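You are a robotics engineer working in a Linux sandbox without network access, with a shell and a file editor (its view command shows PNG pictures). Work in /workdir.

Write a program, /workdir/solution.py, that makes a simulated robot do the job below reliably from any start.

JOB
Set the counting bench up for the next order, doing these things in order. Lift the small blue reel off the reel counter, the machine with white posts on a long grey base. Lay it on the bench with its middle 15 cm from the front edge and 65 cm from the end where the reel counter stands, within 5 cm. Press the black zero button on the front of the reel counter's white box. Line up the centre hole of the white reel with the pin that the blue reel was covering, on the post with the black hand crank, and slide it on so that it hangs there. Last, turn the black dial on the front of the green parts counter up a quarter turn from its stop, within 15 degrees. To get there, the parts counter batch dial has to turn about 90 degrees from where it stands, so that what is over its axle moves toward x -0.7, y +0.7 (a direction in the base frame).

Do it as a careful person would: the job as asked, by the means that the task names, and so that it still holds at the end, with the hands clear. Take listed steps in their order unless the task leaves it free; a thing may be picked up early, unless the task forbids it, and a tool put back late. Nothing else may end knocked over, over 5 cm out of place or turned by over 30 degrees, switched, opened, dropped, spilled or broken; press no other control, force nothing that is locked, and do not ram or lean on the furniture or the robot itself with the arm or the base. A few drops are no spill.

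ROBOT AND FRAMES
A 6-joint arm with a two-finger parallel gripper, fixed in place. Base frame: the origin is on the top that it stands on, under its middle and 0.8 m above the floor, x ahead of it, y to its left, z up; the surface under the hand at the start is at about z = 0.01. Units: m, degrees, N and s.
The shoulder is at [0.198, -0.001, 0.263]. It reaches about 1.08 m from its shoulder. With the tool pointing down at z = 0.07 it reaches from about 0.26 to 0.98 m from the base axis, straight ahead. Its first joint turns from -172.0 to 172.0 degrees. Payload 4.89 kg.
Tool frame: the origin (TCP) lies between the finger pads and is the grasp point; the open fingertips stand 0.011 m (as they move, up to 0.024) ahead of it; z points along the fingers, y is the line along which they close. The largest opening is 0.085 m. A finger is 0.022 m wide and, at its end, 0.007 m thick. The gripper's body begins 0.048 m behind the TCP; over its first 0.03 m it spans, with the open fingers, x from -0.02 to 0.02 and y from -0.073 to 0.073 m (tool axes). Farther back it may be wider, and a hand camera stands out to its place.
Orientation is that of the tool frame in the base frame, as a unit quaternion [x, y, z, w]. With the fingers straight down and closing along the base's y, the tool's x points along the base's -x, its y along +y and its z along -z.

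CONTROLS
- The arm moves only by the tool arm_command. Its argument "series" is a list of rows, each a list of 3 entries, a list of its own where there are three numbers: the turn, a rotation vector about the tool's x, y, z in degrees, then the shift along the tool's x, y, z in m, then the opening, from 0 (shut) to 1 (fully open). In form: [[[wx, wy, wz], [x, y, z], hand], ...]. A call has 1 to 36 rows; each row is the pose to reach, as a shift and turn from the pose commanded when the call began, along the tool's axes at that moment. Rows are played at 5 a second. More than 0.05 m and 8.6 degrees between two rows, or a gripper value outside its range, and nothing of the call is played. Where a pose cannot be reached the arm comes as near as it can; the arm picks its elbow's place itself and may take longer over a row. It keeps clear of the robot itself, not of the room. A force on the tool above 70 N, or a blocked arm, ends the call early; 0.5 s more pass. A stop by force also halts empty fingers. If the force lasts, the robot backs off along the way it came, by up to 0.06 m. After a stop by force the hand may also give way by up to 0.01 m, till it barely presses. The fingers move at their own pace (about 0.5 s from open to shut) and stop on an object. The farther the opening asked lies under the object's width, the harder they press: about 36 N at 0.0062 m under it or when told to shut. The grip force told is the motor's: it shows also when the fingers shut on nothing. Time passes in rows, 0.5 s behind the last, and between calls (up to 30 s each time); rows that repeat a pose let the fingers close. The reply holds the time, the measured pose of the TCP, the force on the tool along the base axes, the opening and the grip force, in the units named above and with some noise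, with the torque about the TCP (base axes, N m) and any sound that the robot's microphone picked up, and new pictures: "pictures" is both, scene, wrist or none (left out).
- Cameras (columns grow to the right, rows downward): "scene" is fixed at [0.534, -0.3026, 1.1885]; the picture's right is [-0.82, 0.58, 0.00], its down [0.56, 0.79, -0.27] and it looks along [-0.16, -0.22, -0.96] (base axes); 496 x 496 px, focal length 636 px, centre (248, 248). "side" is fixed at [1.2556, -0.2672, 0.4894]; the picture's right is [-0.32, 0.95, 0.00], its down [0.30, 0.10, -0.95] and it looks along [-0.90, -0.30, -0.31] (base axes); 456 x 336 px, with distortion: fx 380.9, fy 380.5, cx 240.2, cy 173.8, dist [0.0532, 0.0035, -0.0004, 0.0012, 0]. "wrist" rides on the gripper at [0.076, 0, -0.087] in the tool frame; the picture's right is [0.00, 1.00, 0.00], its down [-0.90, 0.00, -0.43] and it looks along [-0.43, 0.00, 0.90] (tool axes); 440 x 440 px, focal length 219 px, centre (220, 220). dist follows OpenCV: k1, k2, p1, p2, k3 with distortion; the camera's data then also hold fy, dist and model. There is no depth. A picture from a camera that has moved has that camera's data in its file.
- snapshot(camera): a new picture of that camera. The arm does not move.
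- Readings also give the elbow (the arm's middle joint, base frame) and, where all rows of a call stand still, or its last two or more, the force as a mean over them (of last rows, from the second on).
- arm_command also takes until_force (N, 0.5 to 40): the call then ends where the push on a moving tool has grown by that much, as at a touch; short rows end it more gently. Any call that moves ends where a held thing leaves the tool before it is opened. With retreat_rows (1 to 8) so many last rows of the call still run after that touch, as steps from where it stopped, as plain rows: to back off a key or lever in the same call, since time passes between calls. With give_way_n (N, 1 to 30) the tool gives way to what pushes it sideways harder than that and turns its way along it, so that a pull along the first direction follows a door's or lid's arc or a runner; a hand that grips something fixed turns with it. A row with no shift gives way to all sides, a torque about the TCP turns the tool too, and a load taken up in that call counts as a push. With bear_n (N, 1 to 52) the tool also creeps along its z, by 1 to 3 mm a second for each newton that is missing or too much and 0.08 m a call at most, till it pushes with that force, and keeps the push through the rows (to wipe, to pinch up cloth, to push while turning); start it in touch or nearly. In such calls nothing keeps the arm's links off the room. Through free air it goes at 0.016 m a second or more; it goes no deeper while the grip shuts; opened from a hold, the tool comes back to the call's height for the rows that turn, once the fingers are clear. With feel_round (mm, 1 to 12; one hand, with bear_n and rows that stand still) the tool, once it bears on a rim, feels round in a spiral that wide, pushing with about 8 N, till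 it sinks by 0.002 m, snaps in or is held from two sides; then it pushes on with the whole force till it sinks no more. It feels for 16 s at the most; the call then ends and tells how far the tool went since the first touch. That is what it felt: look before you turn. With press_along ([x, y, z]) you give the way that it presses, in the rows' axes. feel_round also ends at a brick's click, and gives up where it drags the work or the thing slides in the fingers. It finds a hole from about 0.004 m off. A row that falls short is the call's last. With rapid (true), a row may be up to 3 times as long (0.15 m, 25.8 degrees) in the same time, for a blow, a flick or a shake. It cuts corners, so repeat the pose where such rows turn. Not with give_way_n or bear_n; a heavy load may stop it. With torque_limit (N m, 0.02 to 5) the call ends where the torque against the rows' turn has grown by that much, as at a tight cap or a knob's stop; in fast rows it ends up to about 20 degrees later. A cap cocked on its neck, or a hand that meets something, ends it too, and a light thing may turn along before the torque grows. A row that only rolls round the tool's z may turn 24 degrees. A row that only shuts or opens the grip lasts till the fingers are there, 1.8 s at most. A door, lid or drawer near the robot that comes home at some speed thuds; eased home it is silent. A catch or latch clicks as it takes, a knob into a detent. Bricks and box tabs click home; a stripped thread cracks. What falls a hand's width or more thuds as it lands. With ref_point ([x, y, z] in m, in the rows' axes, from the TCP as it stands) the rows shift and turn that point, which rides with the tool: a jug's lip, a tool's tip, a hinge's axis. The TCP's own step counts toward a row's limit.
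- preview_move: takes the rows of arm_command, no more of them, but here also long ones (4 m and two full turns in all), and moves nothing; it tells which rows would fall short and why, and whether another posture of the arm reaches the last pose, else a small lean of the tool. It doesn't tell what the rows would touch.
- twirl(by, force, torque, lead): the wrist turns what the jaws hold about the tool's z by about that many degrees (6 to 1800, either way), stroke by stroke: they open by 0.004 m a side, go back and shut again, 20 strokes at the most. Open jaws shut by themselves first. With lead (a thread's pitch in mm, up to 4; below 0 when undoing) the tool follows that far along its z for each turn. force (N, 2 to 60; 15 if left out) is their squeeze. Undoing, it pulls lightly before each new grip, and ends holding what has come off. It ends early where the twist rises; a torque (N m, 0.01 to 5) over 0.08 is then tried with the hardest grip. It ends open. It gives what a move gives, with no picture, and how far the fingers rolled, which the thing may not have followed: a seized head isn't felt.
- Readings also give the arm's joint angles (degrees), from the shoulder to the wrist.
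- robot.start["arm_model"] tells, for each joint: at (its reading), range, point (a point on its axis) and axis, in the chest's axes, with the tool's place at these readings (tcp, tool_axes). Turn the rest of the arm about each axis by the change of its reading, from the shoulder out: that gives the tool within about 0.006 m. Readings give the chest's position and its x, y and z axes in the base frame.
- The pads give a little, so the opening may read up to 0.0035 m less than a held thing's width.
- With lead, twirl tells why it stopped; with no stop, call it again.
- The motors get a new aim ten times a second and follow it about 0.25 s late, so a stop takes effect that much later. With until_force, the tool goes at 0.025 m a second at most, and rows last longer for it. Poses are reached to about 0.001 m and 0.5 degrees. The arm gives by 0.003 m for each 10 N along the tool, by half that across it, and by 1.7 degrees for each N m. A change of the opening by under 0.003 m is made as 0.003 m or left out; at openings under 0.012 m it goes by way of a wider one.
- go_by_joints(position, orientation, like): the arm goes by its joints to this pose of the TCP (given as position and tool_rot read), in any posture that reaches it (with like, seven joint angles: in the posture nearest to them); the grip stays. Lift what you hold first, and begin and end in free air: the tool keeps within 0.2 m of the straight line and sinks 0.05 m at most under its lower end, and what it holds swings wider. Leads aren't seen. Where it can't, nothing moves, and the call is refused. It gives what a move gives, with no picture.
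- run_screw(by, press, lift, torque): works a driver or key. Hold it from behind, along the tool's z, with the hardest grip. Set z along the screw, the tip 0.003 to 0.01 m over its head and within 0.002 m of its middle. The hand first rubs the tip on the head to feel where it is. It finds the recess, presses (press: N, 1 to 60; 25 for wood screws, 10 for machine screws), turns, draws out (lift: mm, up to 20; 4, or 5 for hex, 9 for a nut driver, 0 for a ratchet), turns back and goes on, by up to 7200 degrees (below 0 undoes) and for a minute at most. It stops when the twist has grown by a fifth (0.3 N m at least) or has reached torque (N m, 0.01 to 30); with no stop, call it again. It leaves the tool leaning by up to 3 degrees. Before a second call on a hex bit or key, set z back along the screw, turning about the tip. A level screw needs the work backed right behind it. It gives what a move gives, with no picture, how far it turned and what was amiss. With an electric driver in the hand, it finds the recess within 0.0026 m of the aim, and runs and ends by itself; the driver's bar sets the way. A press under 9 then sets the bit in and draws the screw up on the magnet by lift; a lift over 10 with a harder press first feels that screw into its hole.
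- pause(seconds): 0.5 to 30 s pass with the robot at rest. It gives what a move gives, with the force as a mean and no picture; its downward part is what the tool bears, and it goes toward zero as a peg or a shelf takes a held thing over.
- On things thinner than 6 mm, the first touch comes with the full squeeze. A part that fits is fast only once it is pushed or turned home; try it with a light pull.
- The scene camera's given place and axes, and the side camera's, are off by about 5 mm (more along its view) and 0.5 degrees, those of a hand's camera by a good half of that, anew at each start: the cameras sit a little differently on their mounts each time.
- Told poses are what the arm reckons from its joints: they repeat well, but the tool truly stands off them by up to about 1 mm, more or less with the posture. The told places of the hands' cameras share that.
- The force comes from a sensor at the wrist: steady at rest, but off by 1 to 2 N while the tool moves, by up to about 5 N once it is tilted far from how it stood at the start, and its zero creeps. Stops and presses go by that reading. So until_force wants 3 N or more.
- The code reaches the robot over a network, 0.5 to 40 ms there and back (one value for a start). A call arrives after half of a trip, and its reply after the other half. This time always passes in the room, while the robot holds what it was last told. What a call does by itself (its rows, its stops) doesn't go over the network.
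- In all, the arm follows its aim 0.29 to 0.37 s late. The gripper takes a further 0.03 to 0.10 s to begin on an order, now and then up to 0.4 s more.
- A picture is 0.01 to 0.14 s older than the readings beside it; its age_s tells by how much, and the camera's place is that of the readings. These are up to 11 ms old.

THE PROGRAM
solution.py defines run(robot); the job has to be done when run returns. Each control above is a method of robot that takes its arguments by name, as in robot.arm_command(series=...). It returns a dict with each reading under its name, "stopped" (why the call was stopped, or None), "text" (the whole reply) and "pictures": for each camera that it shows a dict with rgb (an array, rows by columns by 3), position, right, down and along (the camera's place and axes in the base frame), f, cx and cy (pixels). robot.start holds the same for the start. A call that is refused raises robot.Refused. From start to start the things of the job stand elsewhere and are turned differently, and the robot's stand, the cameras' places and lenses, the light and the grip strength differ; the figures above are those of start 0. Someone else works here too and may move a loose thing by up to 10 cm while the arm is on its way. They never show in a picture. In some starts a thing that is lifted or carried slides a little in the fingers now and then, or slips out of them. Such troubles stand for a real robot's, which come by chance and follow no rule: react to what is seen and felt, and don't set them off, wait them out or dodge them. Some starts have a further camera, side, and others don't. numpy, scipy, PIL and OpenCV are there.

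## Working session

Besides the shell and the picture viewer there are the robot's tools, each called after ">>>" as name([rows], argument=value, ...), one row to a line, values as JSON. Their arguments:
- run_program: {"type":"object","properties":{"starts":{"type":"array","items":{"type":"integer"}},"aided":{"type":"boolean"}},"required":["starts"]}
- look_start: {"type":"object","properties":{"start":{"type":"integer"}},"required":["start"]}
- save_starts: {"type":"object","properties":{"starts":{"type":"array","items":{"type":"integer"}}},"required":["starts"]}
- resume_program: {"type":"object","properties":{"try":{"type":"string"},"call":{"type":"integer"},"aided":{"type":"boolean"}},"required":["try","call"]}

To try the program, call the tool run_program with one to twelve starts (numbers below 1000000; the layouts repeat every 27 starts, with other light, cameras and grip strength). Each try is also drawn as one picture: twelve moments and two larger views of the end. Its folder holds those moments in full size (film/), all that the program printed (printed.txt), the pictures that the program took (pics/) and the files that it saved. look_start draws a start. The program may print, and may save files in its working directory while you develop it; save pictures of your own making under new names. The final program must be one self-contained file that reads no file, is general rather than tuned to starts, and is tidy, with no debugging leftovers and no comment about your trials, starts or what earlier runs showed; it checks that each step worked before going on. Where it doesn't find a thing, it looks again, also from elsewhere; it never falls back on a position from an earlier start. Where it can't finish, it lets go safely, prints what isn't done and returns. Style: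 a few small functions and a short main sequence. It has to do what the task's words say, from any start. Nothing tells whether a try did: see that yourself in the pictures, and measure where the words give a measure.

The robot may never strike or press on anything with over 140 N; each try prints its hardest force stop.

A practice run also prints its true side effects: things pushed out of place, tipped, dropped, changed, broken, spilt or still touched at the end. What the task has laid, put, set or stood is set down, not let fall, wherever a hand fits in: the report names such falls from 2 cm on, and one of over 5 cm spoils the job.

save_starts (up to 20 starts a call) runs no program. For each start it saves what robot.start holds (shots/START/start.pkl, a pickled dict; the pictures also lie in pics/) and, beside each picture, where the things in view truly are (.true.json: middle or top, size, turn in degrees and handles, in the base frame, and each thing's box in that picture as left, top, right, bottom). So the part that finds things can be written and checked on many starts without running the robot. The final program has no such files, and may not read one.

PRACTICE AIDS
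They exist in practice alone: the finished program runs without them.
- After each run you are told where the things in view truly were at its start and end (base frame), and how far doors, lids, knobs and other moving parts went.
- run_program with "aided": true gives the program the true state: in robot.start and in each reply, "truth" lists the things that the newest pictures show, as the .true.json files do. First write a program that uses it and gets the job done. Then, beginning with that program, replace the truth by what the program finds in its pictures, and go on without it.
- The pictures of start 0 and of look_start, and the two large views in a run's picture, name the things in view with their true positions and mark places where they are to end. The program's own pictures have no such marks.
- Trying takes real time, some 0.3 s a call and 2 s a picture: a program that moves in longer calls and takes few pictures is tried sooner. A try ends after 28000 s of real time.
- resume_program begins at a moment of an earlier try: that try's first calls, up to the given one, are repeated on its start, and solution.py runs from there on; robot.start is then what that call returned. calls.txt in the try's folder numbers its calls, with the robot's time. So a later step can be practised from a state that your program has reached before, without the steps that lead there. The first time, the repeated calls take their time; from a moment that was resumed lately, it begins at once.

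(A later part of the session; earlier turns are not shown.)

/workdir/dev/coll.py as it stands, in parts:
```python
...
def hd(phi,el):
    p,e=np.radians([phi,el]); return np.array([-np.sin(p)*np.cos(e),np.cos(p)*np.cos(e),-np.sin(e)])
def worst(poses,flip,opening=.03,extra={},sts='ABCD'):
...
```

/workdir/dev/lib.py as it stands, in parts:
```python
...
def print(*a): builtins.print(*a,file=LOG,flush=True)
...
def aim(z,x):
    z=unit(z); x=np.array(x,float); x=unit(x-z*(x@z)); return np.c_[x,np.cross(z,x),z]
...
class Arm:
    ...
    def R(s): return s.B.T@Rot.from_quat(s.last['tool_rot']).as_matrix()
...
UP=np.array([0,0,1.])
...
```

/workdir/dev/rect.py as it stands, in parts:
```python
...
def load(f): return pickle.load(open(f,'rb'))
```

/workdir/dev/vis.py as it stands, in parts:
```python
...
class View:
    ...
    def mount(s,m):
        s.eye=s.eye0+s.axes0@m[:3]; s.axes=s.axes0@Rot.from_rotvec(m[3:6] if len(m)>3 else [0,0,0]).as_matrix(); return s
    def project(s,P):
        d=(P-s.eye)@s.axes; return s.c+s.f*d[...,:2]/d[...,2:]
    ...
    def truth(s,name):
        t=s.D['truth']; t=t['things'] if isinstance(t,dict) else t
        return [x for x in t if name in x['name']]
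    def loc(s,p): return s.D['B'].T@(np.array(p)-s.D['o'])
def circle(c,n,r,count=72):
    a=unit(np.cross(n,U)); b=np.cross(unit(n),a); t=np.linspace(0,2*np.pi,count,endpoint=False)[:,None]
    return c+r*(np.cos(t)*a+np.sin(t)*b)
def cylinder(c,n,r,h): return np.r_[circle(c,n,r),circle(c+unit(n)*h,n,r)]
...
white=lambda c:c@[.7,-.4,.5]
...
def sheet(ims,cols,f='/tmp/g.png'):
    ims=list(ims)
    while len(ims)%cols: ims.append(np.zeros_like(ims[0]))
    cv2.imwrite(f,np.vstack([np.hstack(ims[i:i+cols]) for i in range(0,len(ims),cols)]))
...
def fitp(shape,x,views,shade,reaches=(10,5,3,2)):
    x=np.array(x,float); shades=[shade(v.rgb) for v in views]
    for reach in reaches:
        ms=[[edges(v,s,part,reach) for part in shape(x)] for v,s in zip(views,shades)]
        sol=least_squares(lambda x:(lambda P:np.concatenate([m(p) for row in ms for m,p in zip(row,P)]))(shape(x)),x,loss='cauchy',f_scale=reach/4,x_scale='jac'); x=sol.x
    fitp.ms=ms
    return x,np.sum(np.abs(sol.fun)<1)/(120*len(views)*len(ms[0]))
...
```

View /tmp/g.png

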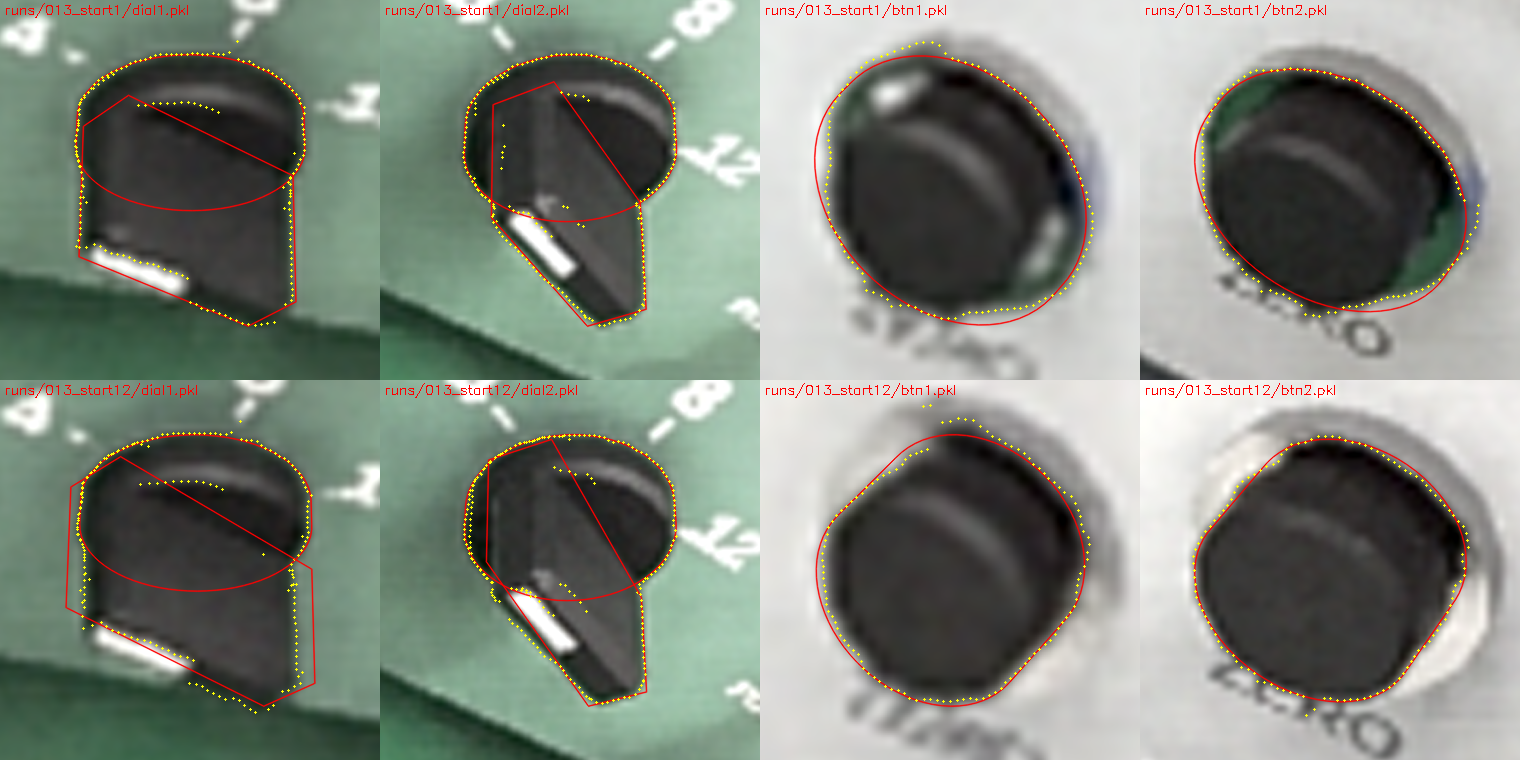

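```bash
cd /workdir && cat > dev/b6.py <<'E'
import sys; sys.path.insert(0,'dev')
from vis import *
S=[1,12,3,24,17]; ims=[]; MM=pickle.load(open('/tmp/mounts.pkl','rb'))
HOLD=np.array([-.052,0,.048]); RAD=.089
def in_hand(v):
    X,Y,Z=v.R.T
    ang=np.radians(np.arange(-25,45,.05))[:,None]     # rays in the reel's plane, from the tool's z toward -x
    rays=Z*np.cos(ang)-X*np.sin(ang)
    eye=v.eye-Y*((v.eye-v.p)@Y)
    sh=white(v.rgb)
    prof=lambda ys:np.array([map_coordinates(sh,v.project(eye+rays*.165+Y*y).T[::-1],order=1) for y in ys])
    P=prof(np.arange(.005,.0101,.0005)).max(0)+prof(-np.arange(.005,.0101,.0005)).max(0)
    g=gaussian_filter1d(P,5,order=1); k=g[:900].argmax()
    t=rays[k]; n=np.cross(t,Y); n*=np.sign(n@-X)
    c0=eye+n*RAD+t*((v.p+v.R@HOLD-eye)@t)
    shape=lambda x:[cylinder(c0+t*x[0]+Y*(x[1]-.0085),Y,RAD,.017)]
    x,q=fitp(shape,[0,0],[v],lambda c:c.mean(2),(3,2,1.5))
    return c0+t*x[0],q,shape(x),t,n
for st in S:
    for k in('white_held1','white_held2'):
        v=View(f'runs/013_start{st}/{k}.pkl').mount(MM[st])
        tw=max([v.loc(t['centre']) for t in v.truth('small reel')],key=lambda c:c[2])
        c,q,P,t,n=in_hand(v)
        print(st,k,'err along ray %.1f across %.1f'%((c-tw)@t*1e3,(c-tw)@n*1e3),q)
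        if k[-1]=='1':
            im=cv2.resize(v.rgb[150:390,160:280,::-1].astype(np.uint8),None,fx=3,fy=3,interpolation=cv2.INTER_CUBIC)
            for p in fitp.ms[0][0].found: cv2.circle(im,tuple(int(a) for a in (p+.5-[160,150])*3),1,(0,0,255),-1)
            ims.append(im)
sheet(ims,5)
E
python3 dev/b6.py
```

```text
1 white_held1 err along ray 1.2 across -75.8 0.041666666666666664
1 white_held2 err along ray -1.4 across -0.6 0.5416666666666666
12 white_held1 err along ray -1.7 across 0.4 0.525
12 white_held2 err along ray -2.3 across 0.2 0.5166666666666667
3 white_held1 err along ray -2.2 across -77.2 0.058333333333333334
3 white_held2 err along ray -2.8 across 0.1 0.525
24 white_held1 err along ray -0.7 across -74.1 0.041666666666666664
24 white_held2 err along ray -3.5 across 0.1 0.5083333333333333
17 white_held1 err along ray 0.4 across -75.6 0.06666666666666667
17 white_held2 err along ray -1.6 across -0.0 0.5083333333333333
```

View /tmp/g.png

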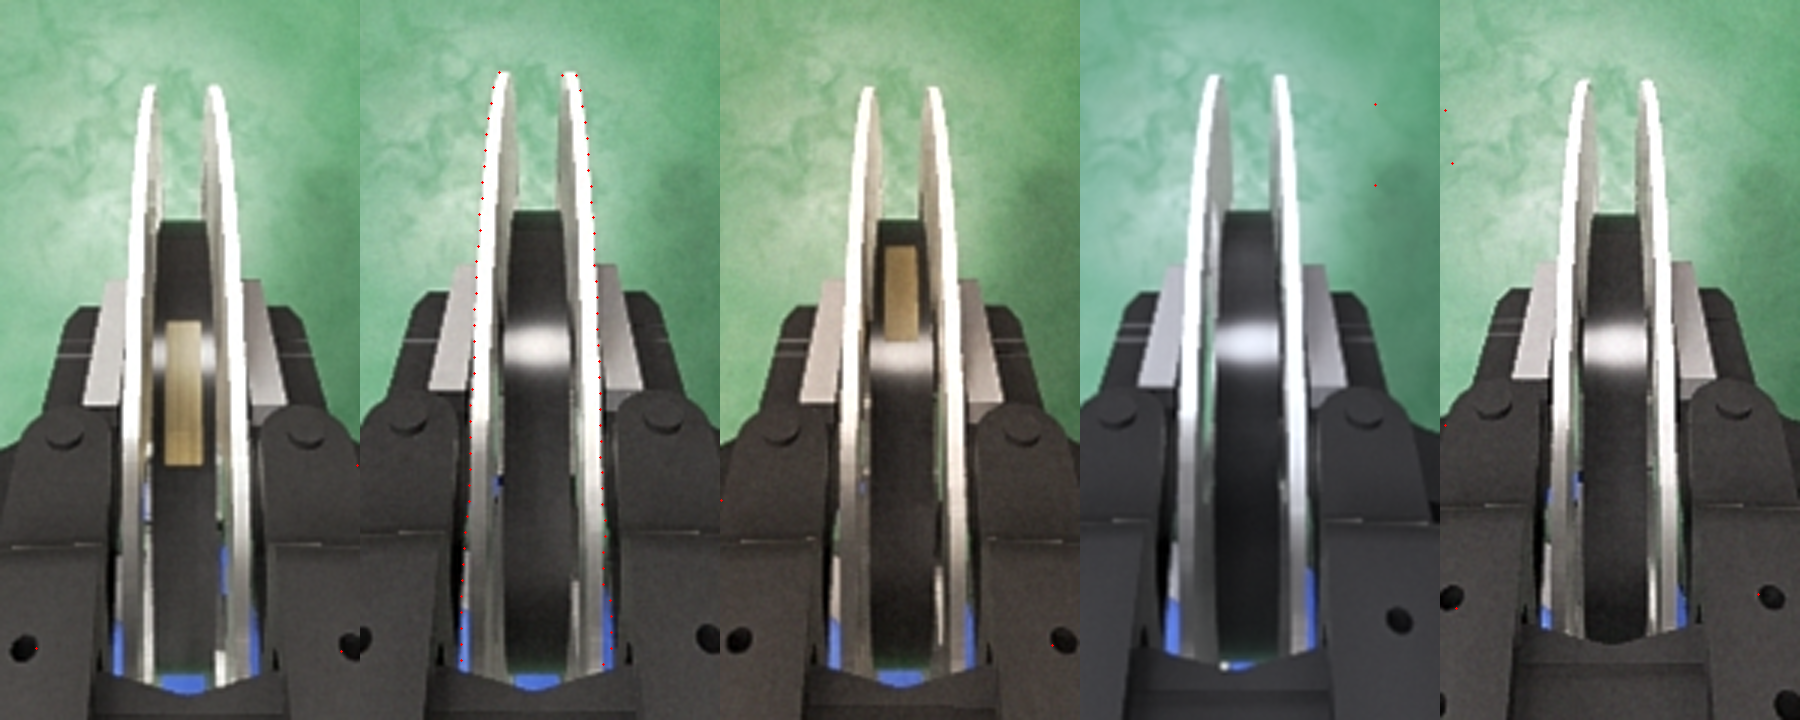

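```bash
cd /workdir && cat dev/kin.py dev/coll.py
```

```text
import numpy as np, pickle
from scipy.spatial.transform import Rotation as Rot
from scipy.optimize import least_squares
D=pickle.load(open('/workdir/shots/0/start.pkl','rb')); M=D['arm_model']; CH=np.array(D['chest position'])
IDX=[0,1,3,4,5,6]
AT=np.array(M['at'])[IDX]; RNG=np.array(M['range'])[IDX]; PT=np.array(M['point'])[IDX]+CH; AX=np.array(M['axis'])[IDX]
AX/=np.linalg.norm(AX,axis=1)[:,None]
TCP=np.array(M['tcp'])+CH; TR=Rot.from_matrix(np.array(M['tool_axes']).T).as_matrix()
def fk(q,links=False):
    R=np.eye(3); t=np.zeros(3); pts=[]
    for i in range(6):
        pts.append(R@PT[i]+t)
        Ri=Rot.from_rotvec(AX[i]*np.radians(q[i]-AT[i])).as_matrix()
        t=t+R@(PT[i]-Ri@PT[i]); R=R@Ri
    return (R@TCP+t,R@TR,pts) if links else (R@TCP+t,R@TR)
def ik(p,R,q0):
    def res(q):
        a,B=fk(q); return np.r_[(a-p)*5,Rot.from_matrix(B@R.T).as_rotvec()]
    s=least_squares(res,q0,method='lm'); return s.x,np.linalg.norm(s.fun)
STANDS={'A':((0.141,-0.283),135),'B':((0.071,-0.283),135),'C':((0.106,-0.318),135),'D':((0.3,-0.1),180)}
def frame(st):
    o,y=STANDS[st]; return np.array([*o,0.]),Rot.from_euler('z',y,degrees=True).as_matrix()
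def aim(z,x):
    z=np.array(z,float);z/=np.linalg.norm(z); x=np.array(x,float); x=x-z*(x@z); x/=np.linalg.norm(x); return np.c_[x,np.cross(z,x),z]
def solve(st,p,R,q0=None):
    o,B=frame(st); P=o+B@np.array(p); RR=B@R
    best=None
    for q6 in (-90,0,90):
        q=np.array([np.degrees(np.arctan2(P[1],P[0]-.06))-15,20,90,110,90,q6]) if q0 is None else q0
        q,e=ik(P,RR,q)
        q[5]=(q[5]+180)%360-180
        if best is None or e<best[1]-1e-4: best=(q,e)
    q,e=best
    _,_,pts=fk(q,True)
    return q,e,[B.T@(x-o) for x in pts]
if __name__=='__main__':
    np.set_printoptions(precision=3,suppress=True,linewidth=150)
    for name,p,z,x in [('down white',(-.52,-.12,.01),(0,0,-1),(1,0,0)),('btn',(-.62,.07,.07),(-.3,.8,-.5),(0,0,1)),('hang0',(-.4,.11,.295),(0,1,0),(1,0,0)),('hang yaw',(-.4,.11,.295),(-.42,.9,0),(1,0,0)),('hang pitch',(-.325,.11,.22),(0,.9,-.42),(0,0,1)),('dial30',(-.045,.05,.065),(0,.87,-.5),(0,0,1)),('dial45',(-.045,.05,.065),(0,.7,-.7),(0,0,1)),('dial0',(-.045,.05,.065),(0,1,0),(0,0,1))]:
        for st in STANDS:
            q,e,pts=solve(st,p,aim(z,x)); print(name,st,q.round(0),round(e,4),'w1',pts[3],'w2',pts[4])
import sys; sys.path.insert(0,'/workdir/dev')
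from kin import *
BOX={'bench':[(-1,-.3,-.8),(1,.3,0)],'rail':[(-1,.29,0),(1,.34,.09)],'rcbase':[(-.97,.06,0),(-.275,.23,.02)],
'wbox':[(-.685,.095,0),(-.555,.195,.15)],'brass':[(-.64,.12,.15),(-.6,.17,.19)],'post':[(-.42,.17,0),(-.38,.21,.25)],'pin':[(-.405,.085,.215),(-.395,.17,.225)],
'post2':[(-.86,.09,0),(-.82,.21,.25)],
'gear':[(-.365,.105,.02),(-.275,.2,.125)],'handle':[(-.33,.045,.108),(-.31,.11,.128)],
'pc':[(-.18,.07,0),(.1,.28,.125)],'bowl':[(-.1,.09,.125),(.08,.27,.205)],'chute':[(.05,-.02,.12),(.1,.13,.21)],'switch':[(.012,.045,.05),(.028,.07,.075)],'upright':[(-.04,.33,0),(.02,.39,1.2)]}
def capsules(q,opening=0.03):
    p,R,P=fk(q,True); z=R[:,2]; x=R[:,0]; y=R[:,1]
    a1=np.radians(q[0]); n=np.array([-np.sin(a1),np.cos(a1),0])
    W=p-.2418*z; W2=P[4]; W1=P[3]; E=P[2]; S=P[1]; j5=(W-W2)/np.linalg.norm(W-W2)
    w=.052+opening*.25
    return {'upper':(S,E+.131*n,.056),'elbow':(E+.15*n,E-.01*n,.06),'fore':(E,W1,.043),'w1':(W1-.02*n,W1+.06*n,.043),'w2':(W2-.02*j5,W2+.05*j5,.043),'w3':(W-.02*z,W+.09*z,.043),
     'body':(p-.15*z,p-.085*z,.04),'link':(p-.055*z-(w-.02)*y,p-.055*z+(w-.02)*y,.02),'cam':(p+.076*x-.1*z,p+.076*x-.101*z,.026)}
def clear(st,q,opening=.03,extra={},n=3):
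    o,B=frame(st); out=[]
    for k,(a,b,r) in capsules(q,opening).items():
        Pb=a+np.linspace(0,1,25)[:,None]*(b-a); P=(Pb-o)@B
        for m,(lo,hi) in {**BOX,**extra}.items():
            d=np.linalg.norm(np.maximum(0,np.maximum(np.array(lo)-P,P-np.array(hi))),axis=1).min()-r
            out.append((d,k,m))
        if k not in('upper',):
            d=np.linalg.norm(np.maximum(0,np.maximum(np.array([-.13,-.225,.0])-Pb,Pb-np.array([.155,.225,.1]))),axis=1).min()-r; out.append((d,k,'plate'))
            d=np.linalg.norm(Pb-np.c_[np.full(25,.06),np.zeros(25),np.clip(Pb[:,2],.1,.3)],axis=1).min()-r-.075; out.append((d,k,'base'))
    out.sort(); return ' '.join('%s/%s %.0f'%(k,m,d*1000) for d,k,m in out[:n]),out[0][0]
def branch(st,p,R,flip):
    o,B=frame(st); P=o+B@np.array(p); RR=B@R
    W=P-.2418*RR[:,2]; d=W[:2]-[.06,0]; a1=np.arctan2(d[1],d[0])-np.arcsin(.13/np.linalg.norm(d))
    f=np.array([np.cos(a1),np.sin(a1),0]); n=np.array([-f[1],f[0],0]); z=RR[:,2]
    q5=np.degrees(np.arccos(z@n))*(-1 if flip else 1); j5=np.cross(n,z)*(1 if flip else -1); j5/=np.linalg.norm(j5)
    w=W-.1*j5-np.array([.06,0,.263]); h,v=w@f,w[2]; L=np.hypot(h,v)
    c=(L*L-.425**2-.392**2)/(2*.425*.392)
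    if c>1: return None
    q3=np.degrees(np.arccos(c)); q2=np.degrees(np.arctan2(h,v)-np.arctan2(.392*np.sin(np.radians(q3)),.425+.392*c))
    q4=q2+q3-np.degrees(np.arctan2(-j5[2],j5@f)); q4=(q4+76)%360-76
    q=np.array([np.degrees(a1),q2,q3,q4,q5,0]); _,R0=fk(q); q[5]=np.degrees(np.arctan2(RR[:,0]@R0[:,1],RR[:,0]@R0[:,0]))
    q,e=ik(P,RR,q); assert e<1e-3,(q,e)
    return q
def show(name,p,R,flip,opening=.03,extra={},sts='ABCD'):
    for st in sts:
        q=branch(st,p,R,flip)
        if q is None: print(name,st,'far'); continue
        ok=np.all((q>RNG[:,0])&(q<RNG[:,1]))
        print(name,st,q.round(0).astype(int),'' if ok else 'RANGE',clear(st,q,opening,extra)[0])
def hd(phi,el):
    p,e=np.radians([phi,el]); return np.array([-np.sin(p)*np.cos(e),np.cos(p)*np.cos(e),-np.sin(e)])
def worst(poses,flip,opening=.03,extra={},sts='ABCD'):
    best=(9,''); qs=[]
    for st in sts:
        for p,R in poses:
            try: q=branch(st,p,R,flip)
            except AssertionError: q=None
            if q is None: return (-9,'far')
            qs.append(q); s,d=clear(st,q,opening,extra,2)
            if d<best[0]: best=(d,st+' '+s)
    qs=np.array(qs); m=np.minimum(qs-RNG[:,0],RNG[:,1]-qs).min(0)
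    return best[0],best[1]+' margin q%d %.0f  q3min %.0f |q5| %.0f..%.0f'%(m.argmin()+1,m.min(),qs[:,2].min(),abs(qs[:,4]).min(),abs(qs[:,4]).max())
```

```bash
cd /workdir && tail -22 runs/013_start8/log.txt | cut -c1-170; python3 - <<'E'
import json,glob
t=json.load(open(glob.glob('shots/1/pics/*scene.true.json')[0])); t=t['things'] if isinstance(t,dict) else t
for x in t: print({k:v for k,v in x.items() if k!='box'})
E
```

```text
move [-0.3277 -0.3289  0.0085] err 0.0050 0.4 F [-1.9  1.  -1.3] open 0.0172 26.9 q 27 58 0 108 76 -141 -90 stopped in row 1: the force on
reels [(array([-0.35 , -0.262,  0.009]), 0), (array([-0.562, -0.101,  0.009]), 0)]
HELD [-0.0518  0.0004  0.0478] 0.0172
move [-0.3277 -0.3289  0.0085] err 0.0000 0.0 F [-1.9  1.1 -2.1] open 0.0384 0.1 q 27 58 0 108 76 -141 -90 
move [-0.2676 -0.3555  0.0091] err 0.0010 0.2 F [-2.6  0.5 -2.8] open 0.0384 0.0 q 34 57 0 111 79 -148 -90 
move [-0.268 -0.355  0.109] err 0.0006 0.1 F [-1.6  0.8 -2.9] open 0.0384 0.0 q 34 43 0 115 69 -148 -90 
reels [(array([-0.35 , -0.262,  0.009]), 0), (array([-0.562, -0.101,  0.009]), 0)]
move [-0.2694 -0.3526  0.1086] err 0.0978 92.5 F [-1.8  1.1 -2.2] open 0.0852 0.1 q 34 43 0 114 64 -149 -85 stopped in row 3: the arm was 
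time_s: 39.6
position: [0.5694, 0.2526, 0.1086]
tool_rot: [0.611, 0.371, 0.388, 0.581]
contact_force: [1.8, -1.1, -2.2]
wrist_torque: [-0.04, -0.31, -0.09]
opening: 0.0852
finger_force: 0.1
joint angles: [33.8, 42.8, 0.0, 114.1, 64.4, -148.8, -85.4]
elbow: [0.2959, 0.166, 0.575]
joints allow a turn about the tool's z of: [0.0, -90.0]
chest position: [0.0001, -0.0001, 0.263]
chest axes: [[1.0, 0.0, 0.0], [0.0, 1.0, 0.0], [0.0, 0.0, 1.0]]
stops so far: 1
stopped in row 3: the arm was blocked (arm near the robot's body); the commanded pose is now the measured one
{'name': 'small reel', 'centre': [0.269, -0.65, 0.244], 'size': [0.178, 0.178, 0.017], 'yaw': -45.0, 'tilt': 19, 'foot_top_z': [0.206, 0.282]}
{'name': 'counting bench', 'top': [0.071, -0.283, 0.0], 'size': [1.96, 0.56], 'yaw': 135.0}
{'name': 'reel counter zero button', 'centre': [0.444, -0.786, 0.07], 'handles': [[0.447, -0.784, 0.07]], 'moves': 'slides', 'axis': [-0.71, -0.71, 0.0], 'now': -0.0, 'shut_open': [0.0, 0.004]}
{'name': 'small reel', 'centre': [0.562, -0.592, 0.009], 'size': [0.178, 0.178, 0.017], 'yaw': 127.0, 'tilt': 0, 'foot_top_z': [0.0, 0.017]}
{'name': 'reel counter take-up spindle pin', 'top': [0.266, -0.654, 0.225], 'size': [0.024, 0.075], 'yaw': 135.0}
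{'name': 'parts counter batch dial', 'centre': [0.061, -0.356, 0.065], 'handles': [[0.066, -0.351, 0.065]], 'moves': 'turns', 'axis': [-0.71, -0.71, 0.0], 'pivot': [0.053, -0.364, 0.065], 'now': -0.0, 'shut_open': [0.0, 140.0]}
{'name': 'parts counter start button', 'centre': [0.106, -0.46, 0.128], 'handles': [[0.106, -0.46, 0.132]], 'moves': 'slides', 'axis': [0.0, 0.0, -1.0], 'now': -0.0, 'shut_open': [0.0, 0.004]}
```

```bash
cd /workdir && cat > /tmp/c.py <<'E'
import sys; sys.path.insert(0,'/workdir/dev')
from coll import *
HOLD=np.array([-.052,0,.048]); UP=np.array([0,0,1.])
for phi in(66,70,74):
  z=hd(phi,0); R=aim(z,np.cross(UP,z))
  for u in(-.31,-.35,-.40,-.56,-.62):
    g=np.array([u,-.262,.0085])-R@HOLD
    print(phi,u,worst([(g,R),(g-z*.065,R),(g-z*.065+[0,0,.1],R)],True,.038))
E
python3 /tmp/c.py
```

```text
66 -0.31 (np.float64(0.024165823520345762), 'A body/bench 24 link/bench 31 margin q5 19  q3min 112 |q5| 130..151')
66 -0.35 (np.float64(0.024165823520345665), 'A body/bench 24 link/bench 31 margin q5 22  q3min 108 |q5| 129..148')
66 -0.4 (np.float64(0.02416582352034565), 'C body/bench 24 link/bench 31 margin q5 26  q3min 101 |q5| 127..144')
66 -0.56 (np.float64(0.02416582352034561), 'C body/bench 24 link/bench 31 margin q5 33  q3min 75 |q5| 124..137')
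66 -0.62 (np.float64(0.024165823520345735), 'C body/bench 24 link/bench 31 margin q5 35  q3min 62 |q5| 123..135')
70 -0.31 (np.float64(0.016990141888236845), 'B body/bench 17 link/bench 26 margin q5 24  q3min 116 |q5| 124..146')
70 -0.35 (np.float64(0.016990141888236963), 'B body/bench 17 link/bench 26 margin q5 28  q3min 111 |q5| 123..142')
70 -0.4 (np.float64(0.01699014188823706), 'A body/bench 17 link/bench 26 margin q5 31  q3min 105 |q5| 121..139')
70 -0.56 (np.float64(0.016990141888237206), 'A body/bench 17 link/bench 26 margin q5 39  q3min 79 |q5| 118..131')
70 -0.62 (np.float64(0.016990141888236866), 'B body/bench 17 link/bench 26 margin q2 41  q3min 66 |q5| 118..129')
74 -0.31 (np.float64(0.009382412416146173), 'D body/bench 9 link/bench 20 margin q3 21  q3min 119 |q5| 118..140')
74 -0.35 (np.float64(0.009382412416146117), 'B body/bench 9 link/bench 20 margin q3 26  q3min 114 |q5| 116..136')
74 -0.4 (np.float64(0.009382412416146062), 'A body/bench 9 link/bench 20 margin q3 32  q3min 108 |q5| 115..133')
74 -0.56 (np.float64(0.009382412416146194), 'D body/bench 9 link/bench 20 margin q5 44  q3min 82 |q5| 113..126')
74 -0.62 (np.float64(0.009382412416146353), 'B body/bench 9 link/bench 20 margin q2 42  q3min 70 |q5| 112..124')
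```

```bash
cd /workdir && cp solution.py dev/old_solution_e9.py && cat > dev/s1.py <<'E'
import sys,pickle,json,glob,time; sys.path.insert(0,'dev')
from vis import *
def mk(pic):
    v=View.__new__(View); v.rgb=pic['rgb'].astype(np.float32); v.eye=np.array(pic['position']); v.axes=np.c_[pic['right'],pic['down'],pic['along']]; v.f=pic['f']; v.c=np.array([pic['cx'],pic['cy']])-.5; return v
def sample(v,img,P):
    px=v.project(P); px[(P-v.eye)@v.axes[:,2]<.01]=-9
    return map_coordinates(img,[px[...,1],px[...,0]],order=1,cval=np.nan)
def spot(v,shade,near,normal,radius,span):
    ring=circle(0,normal,1,32); steps=np.arange(-span,span,radius/10)
    places=(near+steps[:,None,None]*ring[0]+steps[:,None]*ring[8]).reshape(-1,1,3); img=shade(v.rgb)
    d=sample(v,img,places+ring*radius*.88)-sample(v,img,places+ring*radius*1.15)
    sc=np.clip(np.nan_to_num(d)/50,-1,1).mean(1); k=sc.argmax(); far=np.linalg.norm(places[:,0]-places[k,0],axis=1)>.15
    return places[k,0],sc[k],sc[far].max()
for s in range(40):
    D=pickle.load(open(f'shots/{s}/start.pkl','rb')); T=[]
    for f in glob.glob(f'shots/{s}/pics/*.true.json'):
        t=json.load(open(f)); T+=t['things'] if isinstance(t,dict) else t
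    tb=[t['centre'] for t in T if t['name']=='small reel' and t['centre'][2]>.2]; out=[]
    for cam in('scene','wrist'):
        t0=time.time(); p,a,b=spot(mk(D['pictures'][cam]),blue,np.array([0,0,.25]),UP,.089,1.0)
        out.append('%s %.2f/%.2f err %s'%(cam,a,b,(np.linalg.norm(p[:2]-tb[0][:2])*1e3).round() if tb else None))
    print(s,*out,np.round(D['position'],2),'%.1f'%(time.time()-t0))
E
python3 dev/s1.py
```

```text
0 scene 0.95/0.27 err 6.0 wrist 0.54/0.11 err 3.0 [ 0.19 -0.58  0.43] 0.2
1 scene 1.00/0.63 err 12.0 wrist 0.67/0.44 err 15.0 [ 0.32 -0.39  0.49] 0.2
2 scene 1.00/0.43 err 10.0 wrist 0.29/0.13 err 769.0 [ 0.61 -0.19  0.42] 0.2
3 scene 1.00/0.53 err 16.0 wrist 0.34/0.16 err 617.0 [ 0.46 -0.32  0.43] 0.2
4 scene 0.69/0.28 err 27.0 wrist 0.24/0.19 err 874.0 [0.62 0.14 0.37] 0.2
5 scene 1.00/0.31 err 17.0 wrist 0.42/0.24 err 8.0 [-0.01 -0.47  0.47] 0.2
6 scene 1.00/0.57 err 14.0 wrist 0.32/0.25 err 592.0 [ 0.47 -0.44  0.41] 0.2
7 scene 0.99/0.29 err 9.0 wrist 0.47/0.19 err 17.0 [ 0.07 -0.53  0.47] 0.2
8 scene 1.00/0.11 err 7.0 wrist 0.52/0.17 err 679.0 [0.13 0.06 0.35] 0.2
9 scene 1.00/0.57 err 11.0 wrist 0.91/0.15 err 9.0 [ 0.25 -0.5   0.44] 0.3
10 scene 1.00/0.25 err 8.0 wrist 0.59/0.41 err 10.0 [ 0.25 -0.37  0.49] 0.2
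11 scene 0.98/0.47 err 8.0 wrist 0.59/0.25 err 8.0 [ 0.19 -0.42  0.41] 0.2
12 scene 0.69/0.45 err 6.0 wrist 0.78/0.17 err 14.0 [ 0.2  -0.58  0.4 ] 0.2
13 scene 1.00/0.27 err 11.0 wrist 0.50/0.18 err 17.0 [ 0.01 -0.56  0.41] 0.2
14 scene 1.00/0.53 err 10.0 wrist 0.34/0.25 err 558.0 [ 0.42 -0.41  0.39] 0.2
15 scene 1.00/0.53 err 6.0 wrist 0.65/0.34 err 10.0 [ 0.25 -0.4   0.45] 0.2
16 scene 1.00/0.47 err 11.0 wrist 0.49/0.22 err 8.0 [ 0.2  -0.46  0.41] 0.2
17 scene 0.90/0.66 err 3.0 wrist 0.89/0.17 err 8.0 [ 0.22 -0.51  0.44] 0.2
18 scene 0.97/0.35 err 6.0 wrist 0.22/0.22 err 925.0 [0.62 0.14 0.37] 0.2
19 scene 1.00/0.26 err 4.0 wrist 0.37/0.19 err 699.0 [ 0.5  -0.18  0.46] 0.3
20 scene 1.00/0.52 err 12.0 wrist 0.36/0.20 err 603.0 [ 0.44 -0.18  0.46] 0.2
21 scene 1.00/0.39 err 8.0 wrist 0.31/0.28 err 514.0 [ 0.34 -0.35  0.4 ] 0.2
22 scene 0.98/0.28 err 11.0 wrist 0.51/0.22 err 11.0 [ 0.06 -0.57  0.41] 0.2
23 scene 1.00/0.28 err 4.0 wrist 0.38/0.17 err 613.0 [ 0.4  -0.19  0.45] 0.2
24 scene 1.00/0.50 err 11.0 wrist 0.44/0.21 err 731.0 [ 0.53 -0.19  0.49] 0.2
25 scene 1.00/0.48 err 8.0 wrist 0.39/0.18 err 636.0 [ 0.46 -0.25  0.43] 0.2
26 scene 0.98/0.61 err 10.0 wrist 0.53/0.23 err 15.0 [ 0.34 -0.4   0.44] 0.2
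27 scene 0.93/0.47 err 12.0 wrist 0.34/0.20 err 17.0 [ 0.41 -0.39  0.39] 0.2
28 scene 1.00/0.55 err 19.0 wrist 0.41/0.16 err 688.0 [ 0.47 -0.31  0.49] 0.2
29 scene 0.94/0.31 err 8.0 wrist 0.33/0.19 err 579.0 [ 0.39 -0.2   0.43] 0.2
30 scene 1.00/0.70 err 19.0 wrist 0.92/0.26 err 8.0 [ 0.26 -0.49  0.48] 0.2
31 scene 1.00/0.54 err 6.0 wrist 0.65/0.37 err 15.0 [ 0.3  -0.4   0.45] 0.2
32 scene 1.00/0.88 err 6.0 wrist 0.65/0.18 err 14.0 [ 0.1  -0.48  0.47] 0.2
33 scene 1.00/0.41 err 11.0 wrist 0.36/0.24 err 18.0 [ 0.4  -0.33  0.49] 0.2
34 scene 1.00/0.26 err 15.0 wrist 0.57/0.15 err 10.0 [ 0.15 -0.54  0.41] 0.2
35 scene 1.00/0.31 err 12.0 wrist 0.74/0.15 err 696.0 [0.13 0.06 0.35] 0.2
36 scene 1.00/0.18 err 7.0 wrist 0.56/0.19 err 10.0 [ 0.17 -0.4   0.45] 0.2
37 scene 1.00/0.25 err 4.0 wrist 0.39/0.21 err 636.0 [ 0.41 -0.24  0.48] 0.2
38 scene 0.96/0.38 err 3.0 wrist 0.25/0.17 err 880.0 [0.62 0.14 0.37] 0.2
39 scene 1.00/0.17 err 22.0 wrist 0.44/0.20 err 17.0 [-0.   -0.48  0.44] 0.2
```

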